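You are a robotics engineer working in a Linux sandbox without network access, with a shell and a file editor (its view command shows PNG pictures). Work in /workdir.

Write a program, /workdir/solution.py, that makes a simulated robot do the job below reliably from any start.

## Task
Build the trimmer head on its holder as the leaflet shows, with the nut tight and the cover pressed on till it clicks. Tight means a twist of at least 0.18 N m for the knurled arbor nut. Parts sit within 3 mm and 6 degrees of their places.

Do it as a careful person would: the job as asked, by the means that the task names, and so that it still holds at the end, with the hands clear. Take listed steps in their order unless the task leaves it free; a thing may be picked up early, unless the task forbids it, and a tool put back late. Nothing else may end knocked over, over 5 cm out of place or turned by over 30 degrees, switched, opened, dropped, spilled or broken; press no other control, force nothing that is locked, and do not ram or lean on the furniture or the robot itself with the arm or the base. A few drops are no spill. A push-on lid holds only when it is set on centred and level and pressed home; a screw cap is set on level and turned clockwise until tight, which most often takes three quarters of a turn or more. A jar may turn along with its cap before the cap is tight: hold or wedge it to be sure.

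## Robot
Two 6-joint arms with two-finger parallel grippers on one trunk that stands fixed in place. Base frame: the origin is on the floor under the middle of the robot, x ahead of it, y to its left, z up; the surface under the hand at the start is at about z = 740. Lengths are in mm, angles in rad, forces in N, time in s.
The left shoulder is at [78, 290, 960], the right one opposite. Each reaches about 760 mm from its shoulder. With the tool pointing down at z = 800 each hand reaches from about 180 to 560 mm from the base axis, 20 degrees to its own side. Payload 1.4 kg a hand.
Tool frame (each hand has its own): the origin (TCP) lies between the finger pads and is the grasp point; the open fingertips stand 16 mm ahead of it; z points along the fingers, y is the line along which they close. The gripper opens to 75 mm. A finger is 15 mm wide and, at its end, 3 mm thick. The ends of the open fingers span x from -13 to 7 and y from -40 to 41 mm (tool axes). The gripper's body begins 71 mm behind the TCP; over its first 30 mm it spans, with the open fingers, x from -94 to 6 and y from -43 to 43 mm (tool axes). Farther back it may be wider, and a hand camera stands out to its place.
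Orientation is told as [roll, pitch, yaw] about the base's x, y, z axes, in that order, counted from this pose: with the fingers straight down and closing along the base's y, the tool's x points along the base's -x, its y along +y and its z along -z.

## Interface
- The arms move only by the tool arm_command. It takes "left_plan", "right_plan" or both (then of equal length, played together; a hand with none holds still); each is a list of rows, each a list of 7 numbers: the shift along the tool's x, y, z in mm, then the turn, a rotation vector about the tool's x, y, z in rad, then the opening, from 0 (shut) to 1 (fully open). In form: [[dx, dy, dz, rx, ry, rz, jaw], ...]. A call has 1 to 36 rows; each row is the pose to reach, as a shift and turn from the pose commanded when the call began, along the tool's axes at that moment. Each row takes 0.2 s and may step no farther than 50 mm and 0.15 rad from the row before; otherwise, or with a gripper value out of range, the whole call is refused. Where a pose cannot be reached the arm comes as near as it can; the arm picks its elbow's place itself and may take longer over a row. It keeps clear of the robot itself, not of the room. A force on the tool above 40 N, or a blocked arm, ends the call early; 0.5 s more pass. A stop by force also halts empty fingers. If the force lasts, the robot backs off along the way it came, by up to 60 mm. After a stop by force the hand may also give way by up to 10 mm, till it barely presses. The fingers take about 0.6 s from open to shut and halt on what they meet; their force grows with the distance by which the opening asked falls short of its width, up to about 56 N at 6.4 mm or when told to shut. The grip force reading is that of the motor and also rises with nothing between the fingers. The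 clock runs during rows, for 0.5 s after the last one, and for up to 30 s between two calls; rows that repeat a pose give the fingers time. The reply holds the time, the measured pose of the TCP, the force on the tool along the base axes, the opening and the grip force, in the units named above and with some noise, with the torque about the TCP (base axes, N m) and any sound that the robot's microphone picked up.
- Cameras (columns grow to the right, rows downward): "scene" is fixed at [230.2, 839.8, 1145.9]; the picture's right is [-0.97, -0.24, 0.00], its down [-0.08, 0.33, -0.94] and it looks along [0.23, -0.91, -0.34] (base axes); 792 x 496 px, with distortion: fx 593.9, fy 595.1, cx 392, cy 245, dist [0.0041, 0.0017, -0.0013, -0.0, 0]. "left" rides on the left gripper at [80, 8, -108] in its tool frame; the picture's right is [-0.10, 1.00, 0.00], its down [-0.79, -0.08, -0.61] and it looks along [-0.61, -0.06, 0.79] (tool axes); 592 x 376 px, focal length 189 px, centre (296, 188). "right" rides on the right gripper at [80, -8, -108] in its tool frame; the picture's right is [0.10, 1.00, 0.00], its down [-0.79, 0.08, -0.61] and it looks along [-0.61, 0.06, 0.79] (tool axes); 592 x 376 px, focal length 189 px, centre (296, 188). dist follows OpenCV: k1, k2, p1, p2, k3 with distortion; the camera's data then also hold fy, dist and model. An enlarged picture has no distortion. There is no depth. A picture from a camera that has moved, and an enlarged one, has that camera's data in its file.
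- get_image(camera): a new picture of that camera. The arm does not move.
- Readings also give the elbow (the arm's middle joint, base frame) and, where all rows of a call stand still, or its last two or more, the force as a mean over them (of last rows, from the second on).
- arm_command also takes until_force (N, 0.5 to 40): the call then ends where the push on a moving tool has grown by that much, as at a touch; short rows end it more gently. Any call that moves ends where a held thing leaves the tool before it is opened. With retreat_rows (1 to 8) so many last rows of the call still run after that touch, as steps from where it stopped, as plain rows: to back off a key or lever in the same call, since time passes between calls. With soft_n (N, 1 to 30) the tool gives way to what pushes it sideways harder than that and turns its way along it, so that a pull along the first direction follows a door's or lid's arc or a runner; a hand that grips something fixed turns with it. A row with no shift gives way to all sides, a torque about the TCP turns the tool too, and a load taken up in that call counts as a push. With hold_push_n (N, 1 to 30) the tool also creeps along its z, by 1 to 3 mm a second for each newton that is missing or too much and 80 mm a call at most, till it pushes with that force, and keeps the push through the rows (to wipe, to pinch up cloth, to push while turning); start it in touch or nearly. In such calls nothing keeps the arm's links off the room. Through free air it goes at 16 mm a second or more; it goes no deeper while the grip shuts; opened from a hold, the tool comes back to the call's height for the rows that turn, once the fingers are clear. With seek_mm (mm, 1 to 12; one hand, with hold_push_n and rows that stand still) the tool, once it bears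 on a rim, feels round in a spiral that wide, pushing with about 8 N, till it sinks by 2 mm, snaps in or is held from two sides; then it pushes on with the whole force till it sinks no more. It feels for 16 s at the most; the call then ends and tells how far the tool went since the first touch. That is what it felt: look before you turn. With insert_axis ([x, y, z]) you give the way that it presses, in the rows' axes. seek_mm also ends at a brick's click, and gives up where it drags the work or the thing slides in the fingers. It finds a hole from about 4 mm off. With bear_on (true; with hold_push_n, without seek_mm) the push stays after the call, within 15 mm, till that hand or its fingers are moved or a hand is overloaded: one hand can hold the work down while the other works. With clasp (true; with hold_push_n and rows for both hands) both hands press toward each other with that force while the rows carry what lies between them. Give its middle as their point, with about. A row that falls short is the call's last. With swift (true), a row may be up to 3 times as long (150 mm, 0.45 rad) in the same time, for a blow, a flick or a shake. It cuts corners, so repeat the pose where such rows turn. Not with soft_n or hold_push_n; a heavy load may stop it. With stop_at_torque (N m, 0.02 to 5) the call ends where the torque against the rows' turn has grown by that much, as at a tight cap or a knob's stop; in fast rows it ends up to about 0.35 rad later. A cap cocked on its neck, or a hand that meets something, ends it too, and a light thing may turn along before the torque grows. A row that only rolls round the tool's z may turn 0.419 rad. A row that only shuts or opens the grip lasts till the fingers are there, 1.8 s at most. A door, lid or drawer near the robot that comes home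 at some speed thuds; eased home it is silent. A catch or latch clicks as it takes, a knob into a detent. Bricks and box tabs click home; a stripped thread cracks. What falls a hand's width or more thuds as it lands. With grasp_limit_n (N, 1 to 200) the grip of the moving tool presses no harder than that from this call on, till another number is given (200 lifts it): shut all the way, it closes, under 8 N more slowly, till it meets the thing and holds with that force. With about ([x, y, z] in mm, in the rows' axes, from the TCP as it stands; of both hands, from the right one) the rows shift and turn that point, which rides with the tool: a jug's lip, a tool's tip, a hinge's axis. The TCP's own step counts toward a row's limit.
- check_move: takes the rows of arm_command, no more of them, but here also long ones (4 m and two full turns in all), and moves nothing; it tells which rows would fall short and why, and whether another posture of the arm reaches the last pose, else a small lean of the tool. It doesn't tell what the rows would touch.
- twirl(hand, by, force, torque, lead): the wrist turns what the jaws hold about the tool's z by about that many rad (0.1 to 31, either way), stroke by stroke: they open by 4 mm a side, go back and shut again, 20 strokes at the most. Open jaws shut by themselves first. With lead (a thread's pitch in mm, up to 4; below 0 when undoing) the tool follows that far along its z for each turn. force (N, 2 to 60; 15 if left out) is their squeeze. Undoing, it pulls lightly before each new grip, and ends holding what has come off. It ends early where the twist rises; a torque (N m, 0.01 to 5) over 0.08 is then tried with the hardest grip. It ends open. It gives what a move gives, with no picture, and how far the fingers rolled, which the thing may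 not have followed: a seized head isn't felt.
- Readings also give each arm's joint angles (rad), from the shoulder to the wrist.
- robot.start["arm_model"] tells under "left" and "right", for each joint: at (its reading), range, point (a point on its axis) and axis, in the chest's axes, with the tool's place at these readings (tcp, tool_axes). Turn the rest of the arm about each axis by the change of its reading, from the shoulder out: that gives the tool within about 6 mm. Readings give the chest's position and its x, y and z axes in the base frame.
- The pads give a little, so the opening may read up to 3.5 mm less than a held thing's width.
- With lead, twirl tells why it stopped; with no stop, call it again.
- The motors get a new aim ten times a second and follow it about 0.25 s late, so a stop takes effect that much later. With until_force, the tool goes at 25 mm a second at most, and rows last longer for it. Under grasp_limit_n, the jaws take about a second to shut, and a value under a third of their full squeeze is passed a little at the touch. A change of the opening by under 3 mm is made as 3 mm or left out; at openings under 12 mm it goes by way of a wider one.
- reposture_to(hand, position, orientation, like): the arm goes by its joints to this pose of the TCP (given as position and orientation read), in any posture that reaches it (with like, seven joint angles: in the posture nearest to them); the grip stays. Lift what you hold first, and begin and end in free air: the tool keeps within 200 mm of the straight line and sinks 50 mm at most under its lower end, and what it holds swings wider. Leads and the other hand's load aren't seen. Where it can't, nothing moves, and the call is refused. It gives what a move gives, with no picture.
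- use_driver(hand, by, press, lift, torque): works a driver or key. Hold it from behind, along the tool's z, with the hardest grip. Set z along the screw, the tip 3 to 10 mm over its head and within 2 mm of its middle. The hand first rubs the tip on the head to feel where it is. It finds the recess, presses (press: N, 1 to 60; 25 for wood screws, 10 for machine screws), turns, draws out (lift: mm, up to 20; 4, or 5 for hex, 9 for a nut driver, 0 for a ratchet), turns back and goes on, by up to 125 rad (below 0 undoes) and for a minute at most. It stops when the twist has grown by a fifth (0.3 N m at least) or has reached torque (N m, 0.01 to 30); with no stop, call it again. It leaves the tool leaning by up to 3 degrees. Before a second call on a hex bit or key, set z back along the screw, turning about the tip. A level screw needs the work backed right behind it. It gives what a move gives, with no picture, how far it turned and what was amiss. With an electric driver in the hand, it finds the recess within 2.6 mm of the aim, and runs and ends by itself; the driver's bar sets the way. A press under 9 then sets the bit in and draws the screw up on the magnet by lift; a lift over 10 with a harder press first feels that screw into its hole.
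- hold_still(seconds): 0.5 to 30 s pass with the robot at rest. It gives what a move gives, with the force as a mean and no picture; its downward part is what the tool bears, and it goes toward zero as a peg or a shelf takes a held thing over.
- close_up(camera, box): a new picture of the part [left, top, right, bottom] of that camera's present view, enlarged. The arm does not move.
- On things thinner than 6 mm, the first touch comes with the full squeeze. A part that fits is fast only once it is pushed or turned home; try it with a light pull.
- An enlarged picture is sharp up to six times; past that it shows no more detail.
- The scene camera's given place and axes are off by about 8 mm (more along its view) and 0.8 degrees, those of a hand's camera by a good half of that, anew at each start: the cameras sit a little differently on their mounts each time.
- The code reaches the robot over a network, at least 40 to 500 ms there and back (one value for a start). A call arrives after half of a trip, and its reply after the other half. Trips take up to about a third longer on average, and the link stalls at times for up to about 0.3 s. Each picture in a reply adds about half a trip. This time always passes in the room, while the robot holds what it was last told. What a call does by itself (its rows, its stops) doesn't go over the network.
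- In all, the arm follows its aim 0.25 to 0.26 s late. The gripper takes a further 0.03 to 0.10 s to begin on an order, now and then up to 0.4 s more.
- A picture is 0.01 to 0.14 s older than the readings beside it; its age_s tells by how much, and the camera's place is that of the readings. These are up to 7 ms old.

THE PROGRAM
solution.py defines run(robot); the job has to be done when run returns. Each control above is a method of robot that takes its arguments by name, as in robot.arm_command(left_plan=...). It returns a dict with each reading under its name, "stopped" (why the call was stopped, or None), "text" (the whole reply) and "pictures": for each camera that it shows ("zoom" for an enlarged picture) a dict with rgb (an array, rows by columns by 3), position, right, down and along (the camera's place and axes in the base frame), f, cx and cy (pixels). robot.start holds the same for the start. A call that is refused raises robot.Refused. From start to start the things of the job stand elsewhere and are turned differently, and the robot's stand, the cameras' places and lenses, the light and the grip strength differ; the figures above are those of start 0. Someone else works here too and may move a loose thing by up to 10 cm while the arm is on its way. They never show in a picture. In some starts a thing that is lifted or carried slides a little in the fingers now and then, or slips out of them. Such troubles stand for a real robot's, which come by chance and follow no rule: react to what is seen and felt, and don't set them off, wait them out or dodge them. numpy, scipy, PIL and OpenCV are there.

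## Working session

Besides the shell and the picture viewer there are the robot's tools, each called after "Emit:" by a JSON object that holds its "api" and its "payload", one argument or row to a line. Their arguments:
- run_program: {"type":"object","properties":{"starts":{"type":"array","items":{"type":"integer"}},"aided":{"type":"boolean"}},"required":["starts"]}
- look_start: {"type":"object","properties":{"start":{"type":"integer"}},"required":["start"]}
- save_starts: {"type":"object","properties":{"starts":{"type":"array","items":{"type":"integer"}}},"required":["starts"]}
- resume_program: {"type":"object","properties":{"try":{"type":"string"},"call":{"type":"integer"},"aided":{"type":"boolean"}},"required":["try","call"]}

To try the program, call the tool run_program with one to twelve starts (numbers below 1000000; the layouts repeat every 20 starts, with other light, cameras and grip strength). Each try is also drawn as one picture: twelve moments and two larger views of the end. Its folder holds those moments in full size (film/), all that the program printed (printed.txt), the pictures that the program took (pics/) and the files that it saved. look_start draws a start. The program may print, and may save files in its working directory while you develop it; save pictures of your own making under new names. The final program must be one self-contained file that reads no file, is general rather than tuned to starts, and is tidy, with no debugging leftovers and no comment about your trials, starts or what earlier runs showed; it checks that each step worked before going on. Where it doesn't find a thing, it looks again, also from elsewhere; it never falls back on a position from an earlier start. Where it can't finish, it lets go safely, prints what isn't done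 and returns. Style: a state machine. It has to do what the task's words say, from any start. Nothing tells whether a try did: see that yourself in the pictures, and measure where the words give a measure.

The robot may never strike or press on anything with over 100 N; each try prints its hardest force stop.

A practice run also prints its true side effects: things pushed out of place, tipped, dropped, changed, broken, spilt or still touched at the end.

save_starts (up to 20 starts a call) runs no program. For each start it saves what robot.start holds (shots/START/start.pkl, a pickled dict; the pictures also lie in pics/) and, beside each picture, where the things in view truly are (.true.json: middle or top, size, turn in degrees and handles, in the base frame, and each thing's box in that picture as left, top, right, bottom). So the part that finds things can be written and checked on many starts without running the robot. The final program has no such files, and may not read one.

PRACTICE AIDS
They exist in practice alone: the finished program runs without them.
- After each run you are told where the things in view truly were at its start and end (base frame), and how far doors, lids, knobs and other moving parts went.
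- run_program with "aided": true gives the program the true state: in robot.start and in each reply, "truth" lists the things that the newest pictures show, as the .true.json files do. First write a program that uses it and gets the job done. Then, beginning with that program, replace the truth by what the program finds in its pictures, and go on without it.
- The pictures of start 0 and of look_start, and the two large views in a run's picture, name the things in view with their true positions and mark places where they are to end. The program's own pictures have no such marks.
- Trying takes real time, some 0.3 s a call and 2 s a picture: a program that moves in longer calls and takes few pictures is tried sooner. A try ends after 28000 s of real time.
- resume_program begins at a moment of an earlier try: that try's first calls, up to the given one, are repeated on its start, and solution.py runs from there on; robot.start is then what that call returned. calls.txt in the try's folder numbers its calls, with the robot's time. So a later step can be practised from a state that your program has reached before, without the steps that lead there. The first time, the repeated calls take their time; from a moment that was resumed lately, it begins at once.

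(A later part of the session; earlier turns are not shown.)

Emit:
{"api": "run_program", "payload": {
  "starts": [200,201,203,206,208,210,211,214,215,216,218,219]
}}

```text
start 200: the program ran to its end; ended at 2467 s after 963 calls; force stops 0; side effects: none; picture: runs/036_start200/film.png
truly, at the start (base frame, mm): guard cup middle [448.0, 109.0, 746.0], turned -91.0 degrees; spool housing middle [482.0, 333.0, 759.0], turned -50.0 degrees; line eyelet middle [545.0, 173.0, 751.0], turned -68.0 degrees; line eyelet middle [665.0, 86.0, 751.0], turned -74.0 degrees; spool spring middle [521.0, -133.0, 752.0], turned -92.0 degrees; wound spool middle [449.0, -283.0, 771.0], turned -116.0 degrees; knurled arbor nut middle [416.0, -178.0, 751.0], turned -53.0 degrees; spool cover middle [615.0, -283.0, 750.0], turned -111.0 degrees
truly, at the end (base frame, mm): guard cup middle [549.0, 0.0, 784.0], turned -76.0 degrees; spool housing middle [550.0, 0.0, 810.0], turned -88.0 degrees; line eyelet middle [551.0, -45.0, 818.0], turned -88.0 degrees; line eyelet middle [548.0, 45.0, 818.0], turned -88.0 degrees; wound spool middle [550.0, 0.0, 831.0], turned -127.0 degrees; knurled arbor nut middle [550.0, 0.0, 806.0], turned -25.0 degrees; spool cover middle [550.0, 0.0, 833.0], turned -79.0 degrees
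setback: stopped in row 5 (left hand): the held thing left the tool; the commanded pose is now the measured one
setback: the spool housing is not where it should be
setback: a pose is out of reach
setback: stopped in row 4 (right hand): the held thing left the tool; the commanded pose is now the measured one
setback: the wound spool is not where it was seen
setback: the wound spool is not where it was seen
setback: the wound spool is not where it should be
setback: the wound spool is not where it was seen
the trimmer head is built

start 201: the program ran to its end; ended at 1299 s after 568 calls; force stops 0; side effects: none; picture: runs/036_start201/film.png
truly, at the start (base frame, mm): guard cup middle [358.0, 84.0, 746.0], turned -53.0 degrees; spool housing middle [411.0, 304.0, 759.0], turned -51.0 degrees; line eyelet middle [471.0, 197.0, 751.0], turned -100.0 degrees; line eyelet middle [584.0, 145.0, 751.0], turned -64.0 degrees; spool spring middle [421.0, -19.0, 752.0], turned -71.0 degrees; wound spool middle [466.0, -265.0, 771.0], turned -100.0 degrees; knurled arbor nut middle [440.0, -164.0, 751.0], turned -115.0 degrees; spool cover middle [673.0, -280.0, 750.0], turned -126.0 degrees
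truly, at the end (base frame, mm): guard cup middle [549.0, 0.0, 784.0], turned -46.0 degrees; spool housing middle [550.0, 0.0, 810.0], turned -88.0 degrees; line eyelet middle [552.0, -45.0, 818.0], turned -88.0 degrees; line eyelet middle [548.0, 45.0, 818.0], turned -88.0 degrees; spool spring middle [549.0, 0.0, 823.0], turned -52.0 degrees; wound spool middle [549.0, 0.0, 831.0], turned -76.0 degrees; knurled arbor nut middle [550.0, 0.0, 806.0], turned -90.0 degrees; spool cover middle [550.0, 0.0, 833.0], turned -96.0 degrees
the trimmer head is built

start 203: the program ran to its end; ended at 1047 s after 530 calls; force stops 0; side effects: none; picture: runs/036_start203/film.png
truly, at the start (base frame, mm): guard cup middle [376.0, 86.0, 746.0], turned -98.0 degrees; spool housing middle [492.0, 307.0, 759.0], turned -92.0 degrees; line eyelet middle [481.0, 178.0, 751.0], turned -99.0 degrees; line eyelet middle [589.0, 141.0, 751.0], turned -68.0 degrees; spool spring middle [451.0, -39.0, 752.0], turned -123.0 degrees; wound spool middle [465.0, -288.0, 771.0], turned -110.0 degrees; knurled arbor nut middle [391.0, -112.0, 751.0], turned -121.0 degrees; spool cover middle [613.0, -312.0, 750.0], turned -62.0 degrees
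truly, at the end (base frame, mm): guard cup middle [550.0, 0.0, 784.0], turned -117.0 degrees; spool housing middle [550.0, 0.0, 810.0], turned -88.0 degrees; line eyelet middle [551.0, -45.0, 818.0], turned -88.0 degrees; line eyelet middle [548.0, 45.0, 818.0], turned -88.0 degrees; wound spool middle [550.0, -1.0, 831.0], turned -74.0 degrees; knurled arbor nut middle [550.0, 0.0, 806.0], turned -131.0 degrees; spool cover middle [550.0, 0.0, 833.0], turned -32.0 degrees
the trimmer head is built

start 206: the program ran to its end; ended at 1266 s after 543 calls; force stops 0; side effects: none; picture: runs/036_start206/film.png
truly, at the start (base frame, mm): guard cup middle [358.0, 92.0, 746.0], turned -68.0 degrees; spool housing middle [486.0, 329.0, 759.0], turned -114.0 degrees; line eyelet middle [582.0, 209.0, 751.0], turned -63.0 degrees; line eyelet middle [449.0, 121.0, 751.0], turned -56.0 degrees; spool spring middle [437.0, -14.0, 752.0], turned -90.0 degrees; wound spool middle [414.0, -276.0, 771.0], turned -84.0 degrees; knurled arbor nut middle [333.0, -24.0, 751.0], turned -130.0 degrees; spool cover middle [648.0, -232.0, 750.0], turned -116.0 degrees
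truly, at the end (base frame, mm): guard cup middle [549.0, 0.0, 784.0], turned -104.0 degrees; spool housing middle [550.0, 0.0, 810.0], turned -88.0 degrees; line eyelet middle [552.0, -45.0, 818.0], turned -88.0 degrees; line eyelet middle [548.0, 45.0, 818.0], turned -88.0 degrees; spool spring middle [549.0, 0.0, 823.0], turned -77.0 degrees; wound spool middle [550.0, 0.0, 831.0], turned -66.0 degrees; knurled arbor nut middle [550.0, 0.0, 806.0], turned -133.0 degrees; spool cover middle [550.0, 0.0, 833.0], turned -93.0 degrees
setback: the guard cup is not where it was seen
the trimmer head is built

start 208: the program ran to its end; ended at 1575 s after 622 calls; force stops 0; side effects: none; picture: runs/036_start208/film.png
truly, at the start (base frame, mm): guard cup middle [347.0, 98.0, 746.0], turned -118.0 degrees; spool housing middle [401.0, 288.0, 759.0], turned -73.0 degrees; line eyelet middle [463.0, 178.0, 751.0], turned -112.0 degrees; line eyelet middle [531.0, 168.0, 751.0], turned -112.0 degrees; spool spring middle [454.0, -80.0, 752.0], turned -59.0 degrees; wound spool middle [437.0, -281.0, 771.0], turned -110.0 degrees; knurled arbor nut middle [394.0, -84.0, 751.0], turned -99.0 degrees; spool cover middle [602.0, -321.0, 750.0], turned -120.0 degrees
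truly, at the end (base frame, mm): guard cup middle [549.0, 0.0, 784.0], turned -164.0 degrees; spool housing middle [550.0, 0.0, 810.0], turned -92.0 degrees; line eyelet middle [549.0, -45.0, 818.0], turned -91.0 degrees; spool spring middle [550.0, 0.0, 823.0], turned -63.0 degrees; wound spool middle [550.0, 0.0, 831.0], turned -72.0 degrees; knurled arbor nut middle [550.0, 0.0, 806.0], turned -70.0 degrees; spool cover middle [550.0, 0.0, 833.0], turned -83.0 degrees
setback: the guard cup is gone from under the hand
the trimmer head is built

start 210: the program ran to its end; ended at 1246 s after 522 calls; force stops 0; side effects: none; picture: runs/036_start210/film.png
truly, at the start (base frame, mm): guard cup middle [343.0, 104.0, 746.0], turned -116.0 degrees; spool housing middle [380.0, 270.0, 759.0], turned -67.0 degrees; line eyelet middle [516.0, 155.0, 751.0], turned -61.0 degrees; line eyelet middle [463.0, 14.0, 751.0], turned -114.0 degrees; spool spring middle [527.0, -124.0, 752.0], turned -104.0 degrees; wound spool middle [446.0, -289.0, 771.0], turned -113.0 degrees; knurled arbor nut middle [444.0, -150.0, 751.0], turned -63.0 degrees; spool cover middle [584.0, -290.0, 750.0], turned -85.0 degrees
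truly, at the end (base frame, mm): guard cup middle [549.0, 0.0, 784.0], turned -174.0 degrees; spool housing middle [550.0, 0.0, 810.0], turned -88.0 degrees; line eyelet middle [548.0, 45.0, 818.0], turned -88.0 degrees; line eyelet middle [551.0, -46.0, 818.0], turned -88.0 degrees; spool spring middle [550.0, 0.0, 823.0], turned -63.0 degrees; wound spool middle [550.0, 0.0, 831.0], turned -82.0 degrees; knurled arbor nut middle [550.0, 0.0, 806.0], turned -38.0 degrees; spool cover middle [550.0, 0.0, 833.0], turned -55.0 degrees
setback: the guard cup is not where it was seen
the trimmer head is built

start 211: the program ran to its end; ended at 1565 s after 623 calls; force stops 0; side effects: none; picture: runs/036_start211/film.png
truly, at the start (base frame, mm): guard cup middle [372.0, 78.0, 746.0], turned -73.0 degrees; spool housing middle [441.0, 199.0, 759.0], turned -42.0 degrees; line eyelet middle [457.0, 96.0, 751.0], turned -101.0 degrees; line eyelet middle [560.0, 163.0, 751.0], turned -76.0 degrees; spool spring middle [598.0, -172.0, 752.0], turned -117.0 degrees; wound spool middle [441.0, -261.0, 771.0], turned -65.0 degrees; knurled arbor nut middle [342.0, -50.0, 751.0], turned -108.0 degrees; spool cover middle [704.0, -285.0, 750.0], turned -102.0 degrees
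truly, at the end (base frame, mm): guard cup middle [550.0, 0.0, 784.0], turned -85.0 degrees; spool housing middle [550.0, 0.0, 810.0], turned -88.0 degrees; line eyelet middle [551.0, -45.0, 818.0], turned -88.0 degrees; line eyelet middle [549.0, 45.0, 818.0], turned -88.0 degrees; spool spring middle [549.0, 0.0, 823.0], turned -78.0 degrees; wound spool middle [549.0, -1.0, 831.0], turned -40.0 degrees; knurled arbor nut middle [550.0, 0.0, 806.0], turned -135.0 degrees; spool cover middle [550.0, 0.0, 833.0], turned -74.0 degrees
setback: the arbor nut is not where it was seen
the trimmer head is built

start 214: the program ran to its end; ended at 1158 s after 518 calls; force stops 0; side effects: none; picture: runs/036_start214/film.png
truly, at the start (base frame, mm): guard cup middle [435.0, 71.0, 746.0], turned -95.0 degrees; spool housing middle [512.0, 280.0, 759.0], turned -104.0 degrees; line eyelet middle [613.0, 104.0, 751.0], turned -54.0 degrees; line eyelet middle [453.0, 125.0, 751.0], turned -111.0 degrees; spool spring middle [474.0, -133.0, 752.0], turned -91.0 degrees; wound spool middle [452.0, -297.0, 771.0], turned -84.0 degrees; knurled arbor nut middle [408.0, -65.0, 751.0], turned -109.0 degrees; spool cover middle [661.0, -278.0, 750.0], turned -74.0 degrees
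truly, at the end (base frame, mm): guard cup middle [549.0, 0.0, 784.0], turned -104.0 degrees; spool housing middle [550.0, 0.0, 810.0], turned -88.0 degrees; line eyelet middle [548.0, 45.0, 818.0], turned -88.0 degrees; line eyelet middle [552.0, -45.0, 818.0], turned -88.0 degrees; spool spring middle [549.0, 0.0, 823.0], turned -98.0 degrees; wound spool middle [549.0, 0.0, 831.0], turned -55.0 degrees; knurled arbor nut middle [550.0, 0.0, 806.0], turned -95.0 degrees; spool cover middle [550.0, 0.0, 833.0], turned -44.0 degrees
the trimmer head is built

start 215: the program ran to its end; ended at 1108 s after 539 calls; force stops 0; side effects: none; picture: runs/036_start215/film.png
truly, at the start (base frame, mm): guard cup middle [471.0, 155.0, 746.0], turned -63.0 degrees; spool housing middle [528.0, 281.0, 759.0], turned -49.0 degrees; line eyelet middle [633.0, 74.0, 751.0], turned -76.0 degrees; line eyelet middle [457.0, 47.0, 751.0], turned -124.0 degrees; spool spring middle [403.0, -60.0, 752.0], turned -52.0 degrees; wound spool middle [405.0, -249.0, 771.0], turned -52.0 degrees; knurled arbor nut middle [476.0, -124.0, 751.0], turned -87.0 degrees; spool cover middle [559.0, -286.0, 750.0], turned -78.0 degrees
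truly, at the end (base frame, mm): guard cup middle [550.0, 0.0, 784.0], turned -54.0 degrees; spool housing middle [550.0, 0.0, 810.0], turned -90.0 degrees; line eyelet middle [549.0, -45.0, 818.0], turned -91.0 degrees; line eyelet middle [550.0, 44.0, 818.0], turned -90.0 degrees; spool spring middle [549.0, 0.0, 823.0], turned -43.0 degrees; wound spool middle [550.0, -1.0, 831.0], turned -22.0 degrees; knurled arbor nut middle [550.0, 0.0, 806.0], turned -75.0 degrees; spool cover middle [550.0, 0.0, 833.0], turned -48.0 degrees
setback: the guard cup is not where it was seen
setback: stopped in row 6 (left hand): the held thing left the tool; the commanded pose is now the measured one
the trimmer head is built

start 216: the program ran to its end; ended at 1293 s after 506 calls; force stops 0; side effects: none; picture: runs/036_start216/film.png
truly, at the start (base frame, mm): guard cup middle [425.0, 69.0, 746.0], turned -124.0 degrees; spool housing middle [445.0, 237.0, 759.0], turned -84.0 degrees; line eyelet middle [566.0, 157.0, 751.0], turned -74.0 degrees; line eyelet middle [510.0, 121.0, 751.0], turned -60.0 degrees; spool spring middle [497.0, -143.0, 752.0], turned -120.0 degrees; wound spool middle [470.0, -282.0, 771.0], turned -74.0 degrees; knurled arbor nut middle [431.0, -60.0, 751.0], turned -126.0 degrees; spool cover middle [594.0, -339.0, 750.0], turned -97.0 degrees
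truly, at the end (base frame, mm): guard cup middle [550.0, 0.0, 784.0], turned -126.0 degrees; spool housing middle [550.0, 0.0, 810.0], turned -88.0 degrees; line eyelet middle [552.0, -45.0, 818.0], turned -89.0 degrees; line eyelet middle [548.0, 45.0, 818.0], turned -88.0 degrees; spool spring middle [550.0, -1.0, 823.0], turned -93.0 degrees; wound spool middle [550.0, 0.0, 831.0], turned -45.0 degrees; knurled arbor nut middle [550.0, 0.0, 806.0], turned -122.0 degrees; spool cover middle [550.0, 0.0, 833.0], turned -63.0 degrees
the trimmer head is built

start 218: the program ran to its end; ended at 2670 s after 939 calls; force stops 0; side effects: none; picture: runs/036_start218/film.png
truly, at the start (base frame, mm): guard cup middle [469.0, 146.0, 746.0], turned -119.0 degrees; spool housing middle [565.0, 352.0, 759.0], turned -113.0 degrees; line eyelet middle [464.0, 58.0, 751.0], turned -105.0 degrees; line eyelet middle [541.0, 125.0, 751.0], turned -68.0 degrees; spool spring middle [512.0, -176.0, 752.0], turned -118.0 degrees; wound spool middle [450.0, -296.0, 771.0], turned -108.0 degrees; knurled arbor nut middle [408.0, -97.0, 751.0], turned -70.0 degrees; spool cover middle [624.0, -329.0, 750.0], turned -110.0 degrees
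truly, at the end (base frame, mm): guard cup middle [549.0, 0.0, 784.0], turned -135.0 degrees; spool housing middle [587.0, 292.0, 759.0], turned -153.0 degrees; line eyelet middle [464.0, 58.0, 751.0], turned -105.0 degrees; line eyelet middle [541.0, 125.0, 751.0], turned -68.0 degrees; spool spring middle [512.0, -176.0, 752.0], turned -118.0 degrees; wound spool middle [450.0, -296.0, 771.0], turned -108.0 degrees; knurled arbor nut middle [408.0, -97.0, 751.0], turned -70.0 degrees; spool cover middle [624.0, -329.0, 750.0], turned -110.0 degrees
setback: the right hand does not see the holder
setback: the holder is nowhere to be seen
setback: the left hand does not see the holder
setback: the left hand does not see the holder
setback: the fingers have not got the guard cup
setback: the fingers have not got the spool housing
setback: the fingers have not got the spool housing
setback: the spool housing does not go in
setback: a pose is out of reach
setback: a pose is out of reach
setback: the spool housing does not go in
setback: the spool housing is gone from under the hand
setback: the fingers have not got the spool housing
setback: the fingers have not got the spool housing
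not done: spool housing, arbor nut, line eyelet, line eyelet, spool spring, wound spool, spool cover

start 219: the program ran to its end; ended at 997 s after 506 calls; force stops 0; side effects: none; picture: runs/036_start219/film.png
truly, at the start (base frame, mm): guard cup middle [396.0, 69.0, 746.0], turned -97.0 degrees; spool housing middle [390.0, 273.0, 759.0], turned -64.0 degrees; line eyelet middle [499.0, 136.0, 751.0], turned -57.0 degrees; line eyelet middle [428.0, 15.0, 751.0], turned -94.0 degrees; spool spring middle [613.0, -156.0, 752.0], turned -118.0 degrees; wound spool middle [411.0, -254.0, 771.0], turned -97.0 degrees; knurled arbor nut middle [365.0, -112.0, 751.0], turned -67.0 degrees; spool cover middle [552.0, -278.0, 750.0], turned -108.0 degrees
truly, at the end (base frame, mm): guard cup middle [549.0, 0.0, 784.0], turned -73.0 degrees; spool housing middle [550.0, 0.0, 810.0], turned -88.0 degrees; line eyelet middle [548.0, 45.0, 818.0], turned -88.0 degrees; line eyelet middle [551.0, -46.0, 818.0], turned -88.0 degrees; spool spring middle [550.0, -1.0, 823.0], turned -100.0 degrees; wound spool middle [549.0, -1.0, 831.0], turned -61.0 degrees; knurled arbor nut middle [550.0, 0.0, 806.0], turned -36.0 degrees; spool cover middle [550.0, 0.0, 833.0], turned -78.0 degrees
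the trimmer head is built
```

```bash
cd /workdir && python dev/summ.py 036 | cut -c1-220 | head -120; wc -l src/*.py
```

```text
start200 cal(122) cup(188)R@37.9 hous(127)R@50.9 nut(534)w@55.0 eyel(61)@67.1 eyel(69)w@67.1 spri(238)w@71.5 spoo(1031)wLwwLwLRRRRRRw@59.7 cove(89)ppp@82.1
    wind [-0.4 -5.4 -3.2] [6.7 2.4 5.3] tq [0.17, 0.36, 0.26, 0.13, 0.36]
     [47 155s] SETBACK stopped in row 5 (left hand): the held thing left the tool; the commanded pose is now the measured one
     [118 348s] SETBACK the spool housing is not where it should be
     [737 2016s] SETBACK a pose is out of reach
     [742 2025s] SETBACK stopped in row 4 (right hand): the held thing left the tool; the commanded pose is now the measured one
     [772 2082s] SETBACK the wound spool is not where it was seen
     [802 2141s] SETBACK the wound spool is not where it was seen
     [852 2248s] SETBACK the wound spool is not where it should be
     [863 2280s] SETBACK the wound spool is not where it was seen
start201 cal(130) cup(90)@38.1 hous(86)@51.1 nut(454)w@55.0 eyel(105)@67.0 eyel(90)@67.1 spri(139)@71.0 spoo(84)@59.5 cove(113)wppp@82.0
    wind [-1.5 -4.8 -1.7] [5.8 2.1 3.6] tq [0.28, 0.42, 0.2, 0.32]
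start203 cal(106) cup(86)w@37.9 hous(89)@51.0 nut(452)ww@55.0 eyel(66)w@67.2 eyel(45)w@67.1 spri(62)w@71.3 spoo(62)@59.6 cove(72)ppp@82.0
    wind [-2.3 -2.7 -1.8] [5.3 2.8 2.8] tq [0.23, 0.35, 0.24, 0.22, 0.36]
start206 cal(123) cup(179)R@38.0 hous(86)w@51.1 nut(446)ww@55.2 eyel(86)@67.2 eyel(77)@67.2 spri(99)w@70.7 spoo(72)w@59.6 cove(90)wppp@82.0
    wind [-1.1 -3.2 -4.3] [3.6 2.8 3.3] tq [0.05, 0.29, 0.43]
     [38 138s] SETBACK the guard cup is not where it was seen
start208 cal(130) cup(197)R@38.0 hous(100)w@51.1 nut(543)wLww@55.2 eyel(123)ww@67.2 eyel(65)@67.1 spri(226)wLw@71.8 spoo(72)@59.8 cove(110)wppp@82.0
    wind [-13.9  -5.3  -8. ] [7.1 3.3 6.5] tq [0.27, 0.15, 0.33, 0.33]
     [43 153s] SETBACK the guard cup is gone from under the hand
start210 cal(121) cup(181)R@37.9 hous(81)w@51.0 nut(495)ww@55.2 eyel(60)@67.2 eyel(74)w@67.0 spri(64)w@71.3 spoo(72)@59.6 cove(90)wwppp@81.9
    wind [-3.8 -6.7 -3.6] [3.8 2.1 5.5] tq [0.04, 0.05, 0.08, 0.47, 0.3]
     [38 137s] SETBACK the guard cup is not where it was seen
start211 cal(134) cup(95)w@37.9 hous(93)w@51.2 nut(688)RwLww@55.2 eyel(92)w@67.1 eyel(72)@67.2 spri(193)w@71.4 spoo(75)@59.7 cove(115)pppp@82.0
    wind [-4.4 -2.6 -3.4] [5.  4.9 3.7] tq [0.09, 0.3, 0.2, 0.17, 0.4]
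     [126 337s] SETBACK the arbor nut is not where it was seen
start214 cal(122) cup(104)w@38.0 hous(85)@51.0 nut(446)w@55.1 eyel(60)@67.1 eyel(72)w@67.1 spri(94)w@72.3 spoo(79)w@59.9 cove(88)ppp@82.1
    wind [-1.2 -5.5 -4.1] [3.6 2.6 2.1] tq [0.05, 0.24, 0.3, 0.2, 0.39]
start215 cal(112) cup(156)Rw@38.1 hous(65)w@51.1 nut(386)ww@55.2 eyel(127)Rw@67.2 eyel(59)w@67.1 spri(65)@70.9 spoo(57)@59.6 cove(74)wppp@81.9
    wind [-2.5 -2.5 -3.2] [5.2 2.  3.6] tq [0.07, 0.06, 0.13, 0.36, 0.31]
     [36 117s] SETBACK the guard cup is not where it was seen
     [307 757s] SETBACK stopped in row 6 (left hand): the held thing left the tool; the commanded pose is now the measured one
start216 cal(136) cup(100)w@37.9 hous(92)w@51.0 nut(520)www@55.1 eyel(72)@67.2 eyel(85)@67.1 spri(106)w@71.5 spoo(75)@59.6 cove(98)ppp@81.9
    wind [-2.4 -3.8 -3.6] [3.9 3.3 5.1] tq [0.04, 0.14, 0.33, 0.17, 0.35]
start218 cal(96) cup(302)RR cup(168)R cup(147)R cup(255)R@37.9 hous(1702)RRLLLwLwLwLRRLRLwwLwLwwLwLwwLRRR
     [19 96s] SETBACK the right hand does not see the holder
     [88 284s] SETBACK the holder is nowhere to be seen
     [119 398s] SETBACK the left hand does not see the holder
     [186 566s] SETBACK the left hand does not see the holder
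     [251 762s] SETBACK the fingers have not got the guard cup
     [339 1008s] SETBACK the fingers have not got the spool housing
     [366 1116s] SETBACK the fingers have not got the spool housing
     [588 1769s] SETBACK the spool housing does not go in
     [618 1831s] SETBACK a pose is out of reach
     [671 1944s] SETBACK a pose is out of reach
     [857 2365s] SETBACK the spool housing does not go in
     [880 2417s] SETBACK the spool housing is gone from under the hand
     [908 2542s] SETBACK the fingers have not got the spool housing
     [935 2660s] SETBACK the fingers have not got the spool housing
start219 cal(116) cup(87)@38.0 hous(57)w@51.1 nut(413)w@55.6 eyel(63)w@67.3 eyel(72)w@67.0 spri(63)@70.9 spoo(57)@59.6 cove(62)ppp@81.9
    wind [-2.4 -4.5 -5.1] [3.  2.4 3.4] tq [0.06, 0.07, 0.24, 0.31, 0.5]
    7 src/00_doc.py
   89 src/10_geom.py
  110 src/20_mesh.py
  127 src/30_parts.py
  320 src/40_vision.py
   24 src/45_camera.py
  268 src/50_arm.py
  254 src/60_bench.py
  615 src/70_job.py
 1814 total
```

```bash
cd /workdir && ls; ls runs 2>/dev/null | tail -5; cat dev/summ.py | head -40
```

```text
__pycache__
build.sh
dev
mont.py
pics
runs
shots
show.sh
solution.py
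src
src_030
src_032
src_034
start0
036_start214
036_start215
036_start216
036_start218
036_start219
import sys,re,glob,numpy as np
for d in sorted(glob.glob('/workdir/runs/%s_*'%sys.argv[1]),key=lambda d:int(d.split('start')[-1])):
    L=open(d+'/log.txt').read().splitlines(); parts=[]; state=''; winds=[]; tq=[]; last=None
    for l in L:
        m=re.match(r'\[(\d+) (\d+)s\] (.*)',l)
        if not m: continue
        t,x=int(m[2]),m[3]
        if x.startswith('=='):
            prev=state; state,name=x[3:].split(':')
            if not parts or (prev=='check' and state in('find','finish')) or prev=='calibrate': parts.append(dict(name=name[:4] if parts else 'cal',t=t,ev=''))
            parts[-1]['ev']+={'lift_off':'L','recover':'R','retake':'T'}.get(state,'')
        elif x.startswith('wiggled'): parts[-1]['ev']+='w'
        elif x.startswith('pressed'): parts[-1]['ev']+='p'
        elif x.startswith('watch') and state=='release': parts[-1]['ev']+='@'+x.split()[2]
        elif x.strip().startswith('wind'):
            v=[float(k) for k in re.findall(r'-?\d+\.\d*',x)]; winds.append(v[:3])
            if state=='tighten' and v[-1]<35: tq.append(v[-2])
    print(d.split('/')[-1][4:],' '.join('%s(%d)%s'%(p['name'],q['t']-p['t'],p['ev']) for p,q in zip(parts,parts[1:]+[dict(t=t)]) if p['name']))
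    if winds: print('    wind',np.min(winds,0),np.max(winds,0),'tq',tq[-5:])
    for l in L:
        if 'SETBACK' in l or 'Error' in l: print('    ',l[:130])
```

```bash
cd /workdir && cat src/00_doc.py src/10_geom.py src/30_parts.py src/40_vision.py
```

```text
"""Builds the trimmer head on its holder: guard cup, housing, nut, two eyelets, spring, spool and cover.

The outlines of the parts are fitted to the pictures of the scene's and the hands' cameras. One Kalman filter keeps
the places of the parts along with the errors of the cameras and of the arms' joints, so that a held part is steered
against the holder as both are seen. The job itself is the state machine in class Job.
"""

import re
from contextlib import contextmanager
from dataclasses import dataclass, replace
from itertools import product

import cv2
import numpy as np
from scipy.spatial.transform import Rotation

# ---------------------------------------------------------------- geometry (mm, rad)

BENCH_Z = 740.0
SHOULDER = np.array([60.0, 300.0, 960.0])
UP = np.array([0.0, 0.0, 1.0])
DOWN = np.diag([-1.0, 1.0, -1.0])
DEG = np.pi / 180
SIDE = {"left": 1, "right": -1}


def rot(vector):
    return cv2.Rodrigues(np.asarray(vector, float))[0]


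def rotvec(matrix):
    return Rotation.from_matrix(matrix).as_rotvec()


def frame(place=(0, 0, 0), axes=None):
    T = np.eye(4)
    T[:3, 3] = place
    if axes is not None:
        T[:3, :3] = axes
    return T


def shift(x=0.0, y=0.0, z=0.0):
    return frame((x, y, z))


def turn(x=0.0, y=0.0, z=0.0):
    return frame(axes=rot((x, y, z)))


def inv(T):
    return frame(-T[:3, :3].T @ T[:3, 3], T[:3, :3].T)


def apply(T, points):
    return np.asarray(points, float) @ T[:3, :3].T + T[:3, 3]


def as_vector(T):
    return np.r_[T[:3, 3], rotvec(T[:3, :3])]


def as_frame(vector):
    return frame(vector[:3], rot(vector[3:]))


def blend(A, B, part):
    """The pose that lies the given part of the way from A to B."""
    return A @ as_frame(as_vector(inv(A) @ B) * part)


def heading(T):
    return np.arctan2(T[1, 0] - T[0, 1], T[0, 0] + T[1, 1])


def tilt(T):
    return np.arccos(np.clip(T[2, 2], -1, 1))


def wrap(angle, period=2 * np.pi):
    return (angle + period / 2) % period - period / 2


def upright(place, yaw=0.0):
    return frame(place, rot((0, 0, yaw)))


def bench_spots(around=None, reach=0.0):
    """Places on the bench, 60 mm apart, that a hand can get to; only those near a given place, if any."""
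    grid = np.stack(np.meshgrid(np.arange(270, 760, 60), np.arange(-450, 451, 60), [BENCH_Z]), -1).reshape(-1, 3)
    keep = np.hypot(grid[:, 0] - SHOULDER[0], np.abs(grid[:, 1]) - SHOULDER[1]) < 740
    if around is not None:
        keep &= np.linalg.norm((grid - around)[:, :2], axis=1) < reach + 43
    return grid[keep]


# ---------------------------------------------------------------- the things (origin: middle of the foot)


def holder_shape():
    solids = [
        bevelled(55, 65, 0, 6, 1.5, crease=70),
        bevelled(28, 32, 5, 24, 3.5, crease=70),
        lathe([(26, 24), (26, 32), (22, 35), (22, 48)], crease=30),
        bevelled(6.6, 9.6, 46, 55, 1.3, crease=70),
        lathe([(4.1, 55), (4.1, 69)], 16),
        placed(prism(oblong(5.6, 28.1), 0, 0.2), shift(-28, 0, 14.8) @ turn(y=-90 * DEG)),
        placed(lathe([(17, 10), (17, 80), (14, 80), (14, 118)], 12, crease=None), shift(z=22) @ turn(y=82 * DEG)),
    ]
    for x, y in oblong(44, 54):
        solids += [placed(lathe([(6.9, 6), (6.9, 7)], 16), shift(x, y)),
                   placed(lathe([(5.2, 7), (5.2, 13)], 6), shift(x, y))]
    return Shape(solids)


def housing_shape():
    hole = oblong(10, 7, 2)
    rim = 22 * hole / np.linalg.norm(hole, axis=1, keepdims=True)
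    points, faces, _ = loft([np.c_[ring, np.full(8, z)] for ring, z in ((rim, 4), (hole, 4), (hole, 0), (rim, 0))])
    floor = [(points, faces[:48], 60), lathe([(47.7, 0), (47.7, 4), (14, 4), (14, 0)], closed=True, crease=None)]
    section = np.array([(45, 0, 0), (45, 0, 38), (48, 0, 38), (48, 0, 0)])
    wall = loft([section @ rot((0, 0, a)).T for a in np.linspace(20 * DEG, 160 * DEG, 13)])
    ear = np.array([(6.4, 16), (17.4, 16), (17.4, 38), (7.4, 38), (6.4, 36)])
    outward = frame((42.5, 0, 0), [[0, 0, 1], [1, 0, 0], [0, 1, 0]])
    half = [wall] + [placed(prism(outline, 0, 5, crease=50), outward)
                     for outline in (ear, ear[::-1] * [-1, 1], oblong(17.4, 6.5) + [0, 9.5])]
    return Shape(floor + half + [placed(solid, turn(z=np.pi)) for solid in half])


def eyelet_shape():
    sideways = frame((0, 0, 10.6), [[0, 0, 1], [1, 0, 0], [0, 1, 0]])
    levels = ((0.4, -1), (0, 0), (0.4, 1))
    flange = loft([np.c_[oblong(10 - inset, 10.6 - inset), np.full(4, x)] for inset, x in levels], crease=58)
    bore = placed(lathe([(2.65, -5.2), (2.65, 5.2)], 12), sideways)
    return Shape([bevelled(2.9, 5.9, 0, 21.2, 0.6, crease=30), bore]
                 + [placed(flange, shift(x) @ sideways) for x in (-3.92, 3.92)])


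def spring_shape():
    wire = np.array([(9.6 + 1.15 * np.sin(a), 0, 1.1 + 1.15 * np.cos(a)) for a in np.arange(6) * np.pi / 3])
    return Shape([loft([apply(upright(UP * 4.36 * np.clip(turns - 0.5, 0, 5), 2 * np.pi * turns), wire)
                        for turns in np.linspace(0, 6, 85)], crease=179)])


def finger_shape():
    """The finger on the tool's +y side, its tip's inner face at y = 0, with its share of the gripper's body."""
    levels = ((-27, 6, -46.6, 2, 14.5), (-10, 6, -30.7, 0.85, 7.5), (14.5, 6, -8, -0.1, 3.3), (16, 5.5, -5.3, -0.1, 3))
    rings = [np.array([(far, inner, z), (near, inner, z), (near - 1, outer, z), (far, outer - 0.7, z)])
             for z, near, far, inner, outer in levels]
    points, faces, _ = loft(rings)
    root = [np.array([(far, 3, z), (6, 3, z), (6, 25, z), (far, 25, z)]) for z, far in ((-62, -96), (-45, -84))]
    return Shape([(points, np.r_[faces[:-4], faces[-3::2]], 179), loft(root + rings[:1], crease=None)])


def body_shape():
    return Shape([placed(prism(oblong(51, 43), -82, -60, crease=None), shift(-44)),
                  placed(lathe([(30, -200), (30, -82)], 8, crease=None), shift(-44))])


def is_purple(red, green, blue):
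    return green < 0.75 * np.minimum(red, blue)


def is_warm(red, green, blue):
    return blue < 0.5 * red


def is_plain(red, green, blue):
    return (blue > 0.55 * red) & (green > 0.8 * np.minimum(red, blue))


@dataclass(frozen=True)
class Kind:
    """What is known of a part beforehand; heights are in mm."""

    name: str
    shape: Shape
    radius: float
    height: float
    tint: object            # test that the part's colour passes
    share: float = 0.6      # how much of its picture has that colour, at least
    clear: float = 0.25     # the support that tells it from other things
    period: float = 0       # the turn after which it looks the same; 0 if it is round
    notch: float = 0        # how finely its turn has to be searched
    grip_height: float = 0  # where the fingertips take it
    grip_width: float = 0
    grip_aside: float = 0   # distance of the grip from the part's axis
    squeeze: float = 20     # N
    hover: float = 6        # how far over the entry it is lined up
    play: float = 0.6       # how closely it has to be lined up
    entry: float = 0        # height of its foot on the holder when it first meets what guides it
    seat: float = 0         # height of its foot on the holder when it is home

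    @property
    def keyed(self):
        """Whether it only fits two ways round."""
        return self.period == np.pi

    def yaws(self, step):
        """The turns at which it has to be tried in a search."""
        return np.arange(0, self.period, step) if self.period else [0.0]


HOLDER = Kind("holder", holder_shape(), 85, 69, is_plain, period=2 * np.pi, notch=1.5 * DEG)
CUP = Kind("guard cup", Shape([lathe([(28, 0), (28, 13), (12, 13), (12, 10), (25, 10), (25, 0)], closed=True)]),
           28, 13, is_plain, grip_height=9.5, grip_width=56, entry=48, seat=38)
HOUSING = Kind("spool housing", housing_shape(), 48, 38, is_purple, share=0.4, period=np.pi, notch=3 * DEG,
               grip_height=24, grip_width=4, grip_aside=46.3, squeeze=30, entry=55, seat=51)
NUT = Kind("arbor nut", Shape([lathe([(13.65, 0), (13.65, 16), (7.85, 16), (7.85, 21.5), (6.75, 23)], 24, crease=45)]),
           13.65, 23, is_warm, share=0.4, grip_height=11.5, grip_width=27.3, entry=69, seat=55)
EYELET = Kind("line eyelet", eyelet_shape(), 11, 21, is_plain, clear=0.26, period=np.pi, notch=7.5 * DEG,
              grip_height=12.5, grip_width=10, squeeze=30, entry=89, seat=67)
SPRING = Kind("spool spring", spring_shape(), 10.7, 24, is_plain, clear=0.2, period=2 * np.pi, notch=22.5 * DEG,
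              grip_height=16, grip_width=21.3, squeeze=12, entry=78, seat=71)
SPOOL = Kind("wound spool", Shape([lathe([(38.5, 0), (38.5, 3), (34.7, 3), (34.7, 23), (38.5, 23), (38.5, 26),
                                          (20, 26), (20, 54), (17, 60)], crease=45)]),
             38.5, 60, is_warm, share=0.05, grip_height=44, grip_width=40, hover=11, play=1, entry=89, seat=59.5)
COVER = Kind("spool cover", Shape([lathe([(54.5, 0), (54.5, 10), (27, 10), (27, 21), (21, 21), (21, 7), (50, 7),
                                          (50, 0)], closed=True)]),
             54.5, 21, is_plain, grip_height=19, grip_width=54, squeeze=30, hover=14, play=1.2, entry=107, seat=82)
FINGER, BODY = finger_shape(), body_shape()


# ---------------------------------------------------------------- fitting shapes to pictures

EDGE_FLOOR, EDGE_FULL = 3.0, 12.0


def edge_quality(strength):
    excess = np.maximum(strength - EDGE_FLOOR, 0)
    return excess / (excess + EDGE_FULL)


class Node:
    """A pose in a tree of frames. Its six unknowns are shifts along and turns about its own axes."""

    units = np.repeat([1, DEG], 3)

    def __init__(self, local, parent=None, shape=None):
        self.local, self.parent, self.shape = local, parent, shape

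    @property
    def pose(self):
        return self.local if self.parent is None else self.parent.pose @ self.local

    def chain(self):
        return [self] + (self.parent.chain() if self.parent else [])

    def twists(self):
        """For each unknown a column: how the base's origin moves and how things turn with it."""
        pose = self.pose
        axes = pose[:3, :3]
        return np.block([[axes, np.cross(pose[:3, 3], axes.T).T], [np.zeros((3, 3)), axes]])

    def nudge(self, step):
        self.local = self.local @ as_frame(step)


class View:
    """One picture, tied to the node of the camera that took it."""

    def __init__(self, picture, node):
        self.node, self.rgb = node, np.asarray(picture["rgb"])
        self.f, self.centre = picture["f"], np.array([picture["cx"], picture["cy"]]) - 0.5
        self.size = np.array(self.rgb.shape[1::-1])
        self.tones = np.sqrt(self.rgb.astype(np.float32) + 6) * 16
        self.levels = {}

    def project(self, points):
        local = apply(inv(self.node.pose), points)
        depth = np.maximum(local[..., 2:], 1e-3)
        return self.centre + self.f * local[..., :2] / depth, depth[..., 0]

    def scale(self, thing):
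        """Pixels to the mm at the thing."""
        return self.f / max(self.project(apply(thing.pose, thing.shape.middle))[1], 30)

    def within(self, pixels, border=0.0):
        return np.all((pixels >= border) & (pixels <= self.size - 1 - border), axis=-1)

    def smoothed(self, blur):
        if blur not in self.levels:
            self.levels[blur] = cv2.GaussianBlur(self.tones, (0, 0), blur)
        return self.levels[blur]

    def outline(self, thing, others=(), step=4.0, limit=500):
        """The visible edge points of a thing in its own frame, and their normals in the picture."""
        pose, eye = thing.pose, self.node.pose[:3, 3]
        spacing = max(step / self.scale(thing), thing.shape.radius * 25 / limit)
        points, along = thing.shape.contour(apply(inv(pose), eye), spacing)
        world = apply(pose, points)
        pixels, depth = self.project(world)
        tangents = (self.project(apply(pose, points + along * 0.1))[0] - pixels) * depth[:, None] / self.f * 10
        length = np.linalg.norm(tangents, axis=1)
        keep = self.within(pixels, 3) & (depth > 10) & (length > 0.25)
        for other in dict.fromkeys([thing, *others]):
            back = inv(other.pose)
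            keep[keep] = ~other.shape.hides(apply(back, eye), apply(back, world[keep]))
        return points[keep], tangents[keep, ::-1] * [1, -1] / length[keep, None]

    def profiles(self, pixels, normals, reach, blur):
        """The strength of the edge at each offset along the normals, and those offsets."""
        step = max(0.5, blur / 2)
        offsets = np.arange(-np.ceil(reach / step) - 2, np.ceil(reach / step) + 3) * step
        line = pixels[:, None] + offsets[:, None] * normals[:, None]
        tangents = normals[:, None, ::-1] * [1, -1]
        left, middle, right = (
            cv2.remap(self.smoothed(blur), (line + tangents * k * (0.7 + blur)).astype(np.float32), None,
                      cv2.INTER_CUBIC, borderMode=cv2.BORDER_REPLICATE) for k in (-1, 0, 1))
        mean = (left + middle + right) / 3
        across = np.linalg.norm(mean[:, 2:] - mean[:, :-2], axis=2) / (2 * step)
        along = np.linalg.norm(right - left, axis=2)[:, 1:-1] / (2 * (0.7 + blur))
        return across * across ** 2 / (across ** 2 + 4 * along ** 2 + 1e-6) * (0.6 + blur), offsets[1:-1]

    def colours(self, pixels):
        u, v = pixels[self.within(pixels)].astype(int).T
        return (self.smoothed(1.4)[v, u] / 16) ** 2

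    def bench_colour(self):
        """The colour that the grey bench has in this picture; None if it hardly shows."""
        colours = self.colours(self.project(bench_spots())[0])
        return np.median(colours, axis=0) if len(colours) >= 5 else None

    def tinted(self, kind, pose):
        """The share of a part's picture that has its colour."""
        corners = self.project(apply(pose, kind.shape.vertices))[0]
        mask = np.zeros(self.rgb.shape[:2], np.uint8)
        cv2.fillConvexPoly(mask, cv2.convexHull(np.clip(corners, -1e4, 1e4).astype(np.int32)), 1)
        return float(kind.tint(*(self.rgb[mask > 0] * self.node.balance).T).sum() / max(mask.sum(), 1))

    def edge_maps(self, shrink):
        """For eight directions, how much each place of the shrunken picture looks like such an edge."""
        if ("maps", shrink) not in self.levels:
            size = np.round(self.size / shrink).astype(int)
            small = cv2.GaussianBlur(cv2.resize(self.tones, size, interpolation=cv2.INTER_AREA), (0, 0), 0.6)
            gx, gy = (cv2.Sobel(small, -1, *order) / 8 for order in ((1, 0), (0, 1)))
            slopes = [np.linalg.norm(gx * np.cos(a) + gy * np.sin(a), axis=2) for a in np.arange(8) * np.pi / 8]
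            maps = [edge_quality(1.4 * (slopes[k] - 1.5 * slopes[k - 4])).astype(np.float32) for k in range(8)]
            maps = [cv2.GaussianBlur(m, (0, 0), 0.7) - 0.7 * cv2.GaussianBlur(m, (0, 0), 4) for m in maps]
            maps = np.pad(np.array(maps)[:, 1:-1, 1:-1], ((0, 0), (1, 1), (1, 1)))
            self.levels["maps", shrink] = maps, size / self.size
        return self.levels["maps", shrink]


class Match:
    """The edges found near a thing's outline in one view."""

    def __init__(self, view, thing, others, reach):
        self.view, self.thing = view, thing
        blur = 0.8 if reach < 9 else 1.4 if reach < 25 else 2.4
        self.points, self.normals = view.outline(thing, others)
        self.pixels = view.project(apply(thing.pose, self.points))[0]
        if not len(self.points):
            self.offsets = self.quality = np.zeros((0, 1))
            return
        strength, offsets = view.profiles(self.pixels, self.normals, reach, blur)
        before, peak, after = strength[:, :-2], strength[:, 1:-1], strength[:, 2:]
        quality = edge_quality(peak) * ((peak >= before) & (peak > after))
        fine = np.clip((before - after) / (2 * (before - 2 * peak + after) - 1e-9), -0.5, 0.5)
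        best = np.argsort(-quality, axis=1)[:, :6]
        self.quality = np.take_along_axis(quality, best, 1)
        self.offsets = np.take_along_axis(offsets[1:-1] + fine * (offsets[1] - offsets[0]), best, 1)

    def residuals(self, width):
        """Each point's distance to its likely edge, and its weight."""
        self.world = apply(self.thing.pose, self.points)
        pixels, self.depth = self.view.project(self.world)
        gaps = self.offsets - np.sum((pixels - self.pixels) * self.normals, axis=1)[:, None]
        likely = self.quality * np.exp(-0.5 * (gaps / width) ** 2)
        total = likely.sum(1)
        self.support = likely.max(1)
        return (likely * gaps).sum(1) / (total + 1e-9), total / (total + 0.25)

    def slopes(self):
        """How the residuals change with each point's place in the base frame."""
        camera = self.view.node.pose
        local = apply(inv(camera), self.world)
        inward = -np.sum(self.normals * local[:, :2], axis=1) / self.depth
        return (np.c_[self.normals, inward] * self.view.f / self.depth[:, None]) @ camera[:3, :3].T


class Belief:
    """A Kalman filter over the unknowns of many nodes, fed with the edges in pictures."""

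    def __init__(self):
        self.blocks, self.covariance = {}, np.zeros((0, 0))
        self.random = np.random.default_rng(0)

    def assume(self, node, spread):
        """Forget what was learnt of the node's error and give it this spread (mm and degrees)."""
        if node not in self.blocks:
            self.blocks[node] = slice(len(self.covariance), len(self.covariance) + 6)
            self.covariance = np.pad(self.covariance, (0, 6))
        self.covariance[self.blocks[node]] = self.covariance[:, self.blocks[node]] = 0
        self.loosen(node, np.maximum(spread, 1e-3))

    def loosen(self, node, spread):
        self.covariance[self.blocks[node], self.blocks[node]] += np.diag((spread * node.units) ** 2)

    def remember(self):
        return self.covariance.copy(), {node: dict(vars(node)) for node in self.blocks}

    def recall(self, memory):
        self.covariance = memory[0].copy()
        for node, state in memory[1].items():
            vars(node).update(state)

    def twists(self, thing, seen_from):
        """How the thing moves against another node with each unknown."""
        twists = np.zeros((6, len(self.covariance)))
        for sign, end in ((1, thing), (-1, seen_from)):
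            for node in end.chain():
                if node in self.blocks:
                    twists[:, self.blocks[node]] += sign * node.twists()
        return twists

    def observe(self, view, thing, pose):
        """Learn that the thing shows in the view about where it would at this pose."""
        here, there = (apply(T, thing.shape.middle) for T in (thing.pose, pose))
        ray = there - view.node.pose[:3, 3]
        across = np.linalg.svd(ray[None])[2][1:]
        self.learn(np.c_[across, np.cross(here, across)] @ self.twists(thing, view.node), across @ (there - here), 1.2)

    def learn(self, rows, values, spread):
        """Learn that these weighted sums of the unknowns have these values, within the spread."""
        expected = rows @ self.covariance @ rows.T + np.eye(len(rows)) * spread ** 2
        gain = self.covariance @ rows.T @ np.linalg.inv(expected)
        self.correct(gain @ values)
        self.covariance = self.covariance - gain @ rows @ self.covariance

    def tie(self, node, rows, spread):
        """Learn that these weighted sums of one node's unknowns are nil, within the spread."""
        self.learn(rows @ np.eye(len(self.covariance))[self.blocks[node]], np.zeros(len(rows)), spread)

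    def correct(self, step):
        for node, block in self.blocks.items():
            node.nudge(step[block])

    @contextmanager
    def jolted(self, node, size):
        """Start from another likely error of the node; what the pictures leave of that is taken back afterwards."""
        block, step = self.blocks[node], np.zeros(len(self.covariance))
        step[block] = size * self.random.multivariate_normal(np.zeros(6), self.covariance[block, block])
        pull = np.linalg.solve(self.covariance, step)
        self.correct(step)
        yield
        self.correct(-self.covariance @ pull)

    def doubt(self, view, thing):
        """The spread, in pixels, of where the thing shows in the view."""
        world = apply(thing.pose, thing.shape.middle + np.r_[np.eye(3), -np.eye(3)] * thing.shape.radius / 2)
        twists, camera = self.twists(thing, view.node), view.node.pose
        across = [np.c_[np.tile(axis, (6, 1)), np.cross(world, axis)] @ twists for axis in camera[:3, :2].T]
        variance = sum(np.sum(rows @ self.covariance * rows, axis=1).mean() for rows in across)
        return np.sqrt(variance) * view.f / max(view.project(world)[1].mean(), 50)

    def fit(self, pairs, others=(), widest=np.inf):
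        """Move the nodes till the outlines of the (view, thing) pairs lie on edges; gives each one's support.

        The others may hide the things. Edges are sought no farther than widest (mm) from an outline."""
        scales = [view.scale(thing) for view, thing in pairs]
        doubts = [min(2 * self.doubt(*pair), widest * scale, 60) for pair, scale in zip(pairs, scales)]
        stiffness, moved = np.linalg.inv(self.covariance), np.zeros(len(self.covariance))
        for shrink in (1, 2.3, 5, 12, 30):
            finest = [max(0.5 * scale, 2.5) for scale in scales]
            spans = np.maximum(np.array(doubts) / shrink, finest)
            matches = [Match(view, thing, others, 1.3 * span) for (view, thing), span in zip(pairs, spans)]
            for part in (0.6, 0.5, 0.4, 0.3, 0.25, 0.25):
                normal, pull = stiffness.copy(), -stiffness @ moved
                for match, span in zip(matches, spans):
                    width = max(span * part, 0.7)
                    gaps, weights = match.residuals(width)
                    weights = weights / (width ** 2 * (2 + weights.sum() / 100))
                    slopes = match.slopes()
                    rows = np.c_[slopes, np.cross(match.world, slopes)]
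                    twists = self.twists(match.thing, match.view.node)
                    normal += twists.T @ (rows.T @ (rows * weights[:, None])) @ twists
                    pull += twists.T @ (rows.T @ (gaps * weights))
                step = np.linalg.solve(normal, pull)
                moved += step
                self.correct(step)
            if np.all(spans <= finest):
                break
        covariance = np.linalg.inv(normal)
        self.covariance = (covariance + covariance.T) / 2
        return [float(match.support.sum() / max(len(match.support), 15)) for match in matches]


def own_share(pixels, normals):
    """Weights under which edges that fall on one line of the picture count only once."""
    gaps = pixels[:, None] - pixels
    distances = np.linalg.norm(gaps, axis=2)
    spacing = np.median(np.diagonal(distances, 1))
    across = np.sum(gaps * normals[:, None], axis=2)
    overlap = np.maximum(1 - distances / (2.5 * spacing + 1), 0) * np.exp(-across ** 2 / 2) * (normals @ normals.T) ** 4
    return np.minimum((2.5 + 1 / spacing) / overlap.sum(1), 1.2)


def evidence(view, thing, others):
    """How many of the picture's edges the thing explains where it is."""
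    match = Match(view, thing, others, 3.0)
    if len(match.points) < 12:
        return 0.0
    match.residuals(max(0.15 * view.scale(thing), 0.7))
    return float(own_share(match.pixels / 3, match.normals) @ (match.support - 0.05))


def scan(view, thing, reach, yaws=(0.0,), others=(), grain=1.0, level=True):
    """Try the thing at offsets, level or else across the view; gives each turn's best score and pose, best first."""
    start, camera = thing.pose, view.node.pose
    maps, factor = view.edge_maps(max(1.0, np.round(grain * view.scale(thing) * 1.5) / 2))
    steps = np.arange(-reach, reach + grain / 2, grain)
    offsets = np.stack(np.meshgrid(steps, steps, [0.0]), -1).reshape(-1, 3)
    if not level:
        ray = apply(start, thing.shape.middle) - camera[:3, 3]
        offsets = offsets @ np.linalg.svd(ray[None])[2][::-1]
    shifts = (offsets @ camera[:3, :3]).astype(np.float32).T[:, :, None]
    found, count = [], 8.0
    for yaw in yaws:
        pose = frame(start[:3, 3], rot((0, 0, yaw)) @ start[:3, :3])
        points, normals = view.outline(Node(pose, shape=thing.shape), others, step=2.0, limit=200)
        count += len(points) / len(yaws)
        if len(points) < 12:
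            found.append((0.0, pose))
            continue
        directions = np.round(np.arctan2(normals[:, 1], normals[:, 0]) * 8 / np.pi).astype(int) % 8
        x, y, depth = apply(inv(camera) @ pose, points).astype(np.float32).T[:, None] + shifts
        u, v = (np.clip((along * view.f / np.maximum(depth, 1) + middle + 0.5) * k, 0, size - 1).astype(int)
                for along, middle, k, size in zip((x, y), view.centre, factor, maps.shape[:0:-1]))
        scores = maps[directions, v, u] @ own_share(view.project(apply(pose, points))[0] * factor, normals)
        found.append((float(scores.max()), frame(offsets[scores.argmax()]) @ pose))
    return [(score / count, pose) for score, pose in sorted(found, key=lambda entry: -entry[0])]


def distinct(found, apart):
    """The poses of the best-scoring entries, without those that are not apart from a better one."""
    poses = []
    for _, pose in sorted(found, key=lambda entry: -entry[0]):
        if all(apart(pose, other) for other in poses):
            poses.append(pose)
    return poses
```

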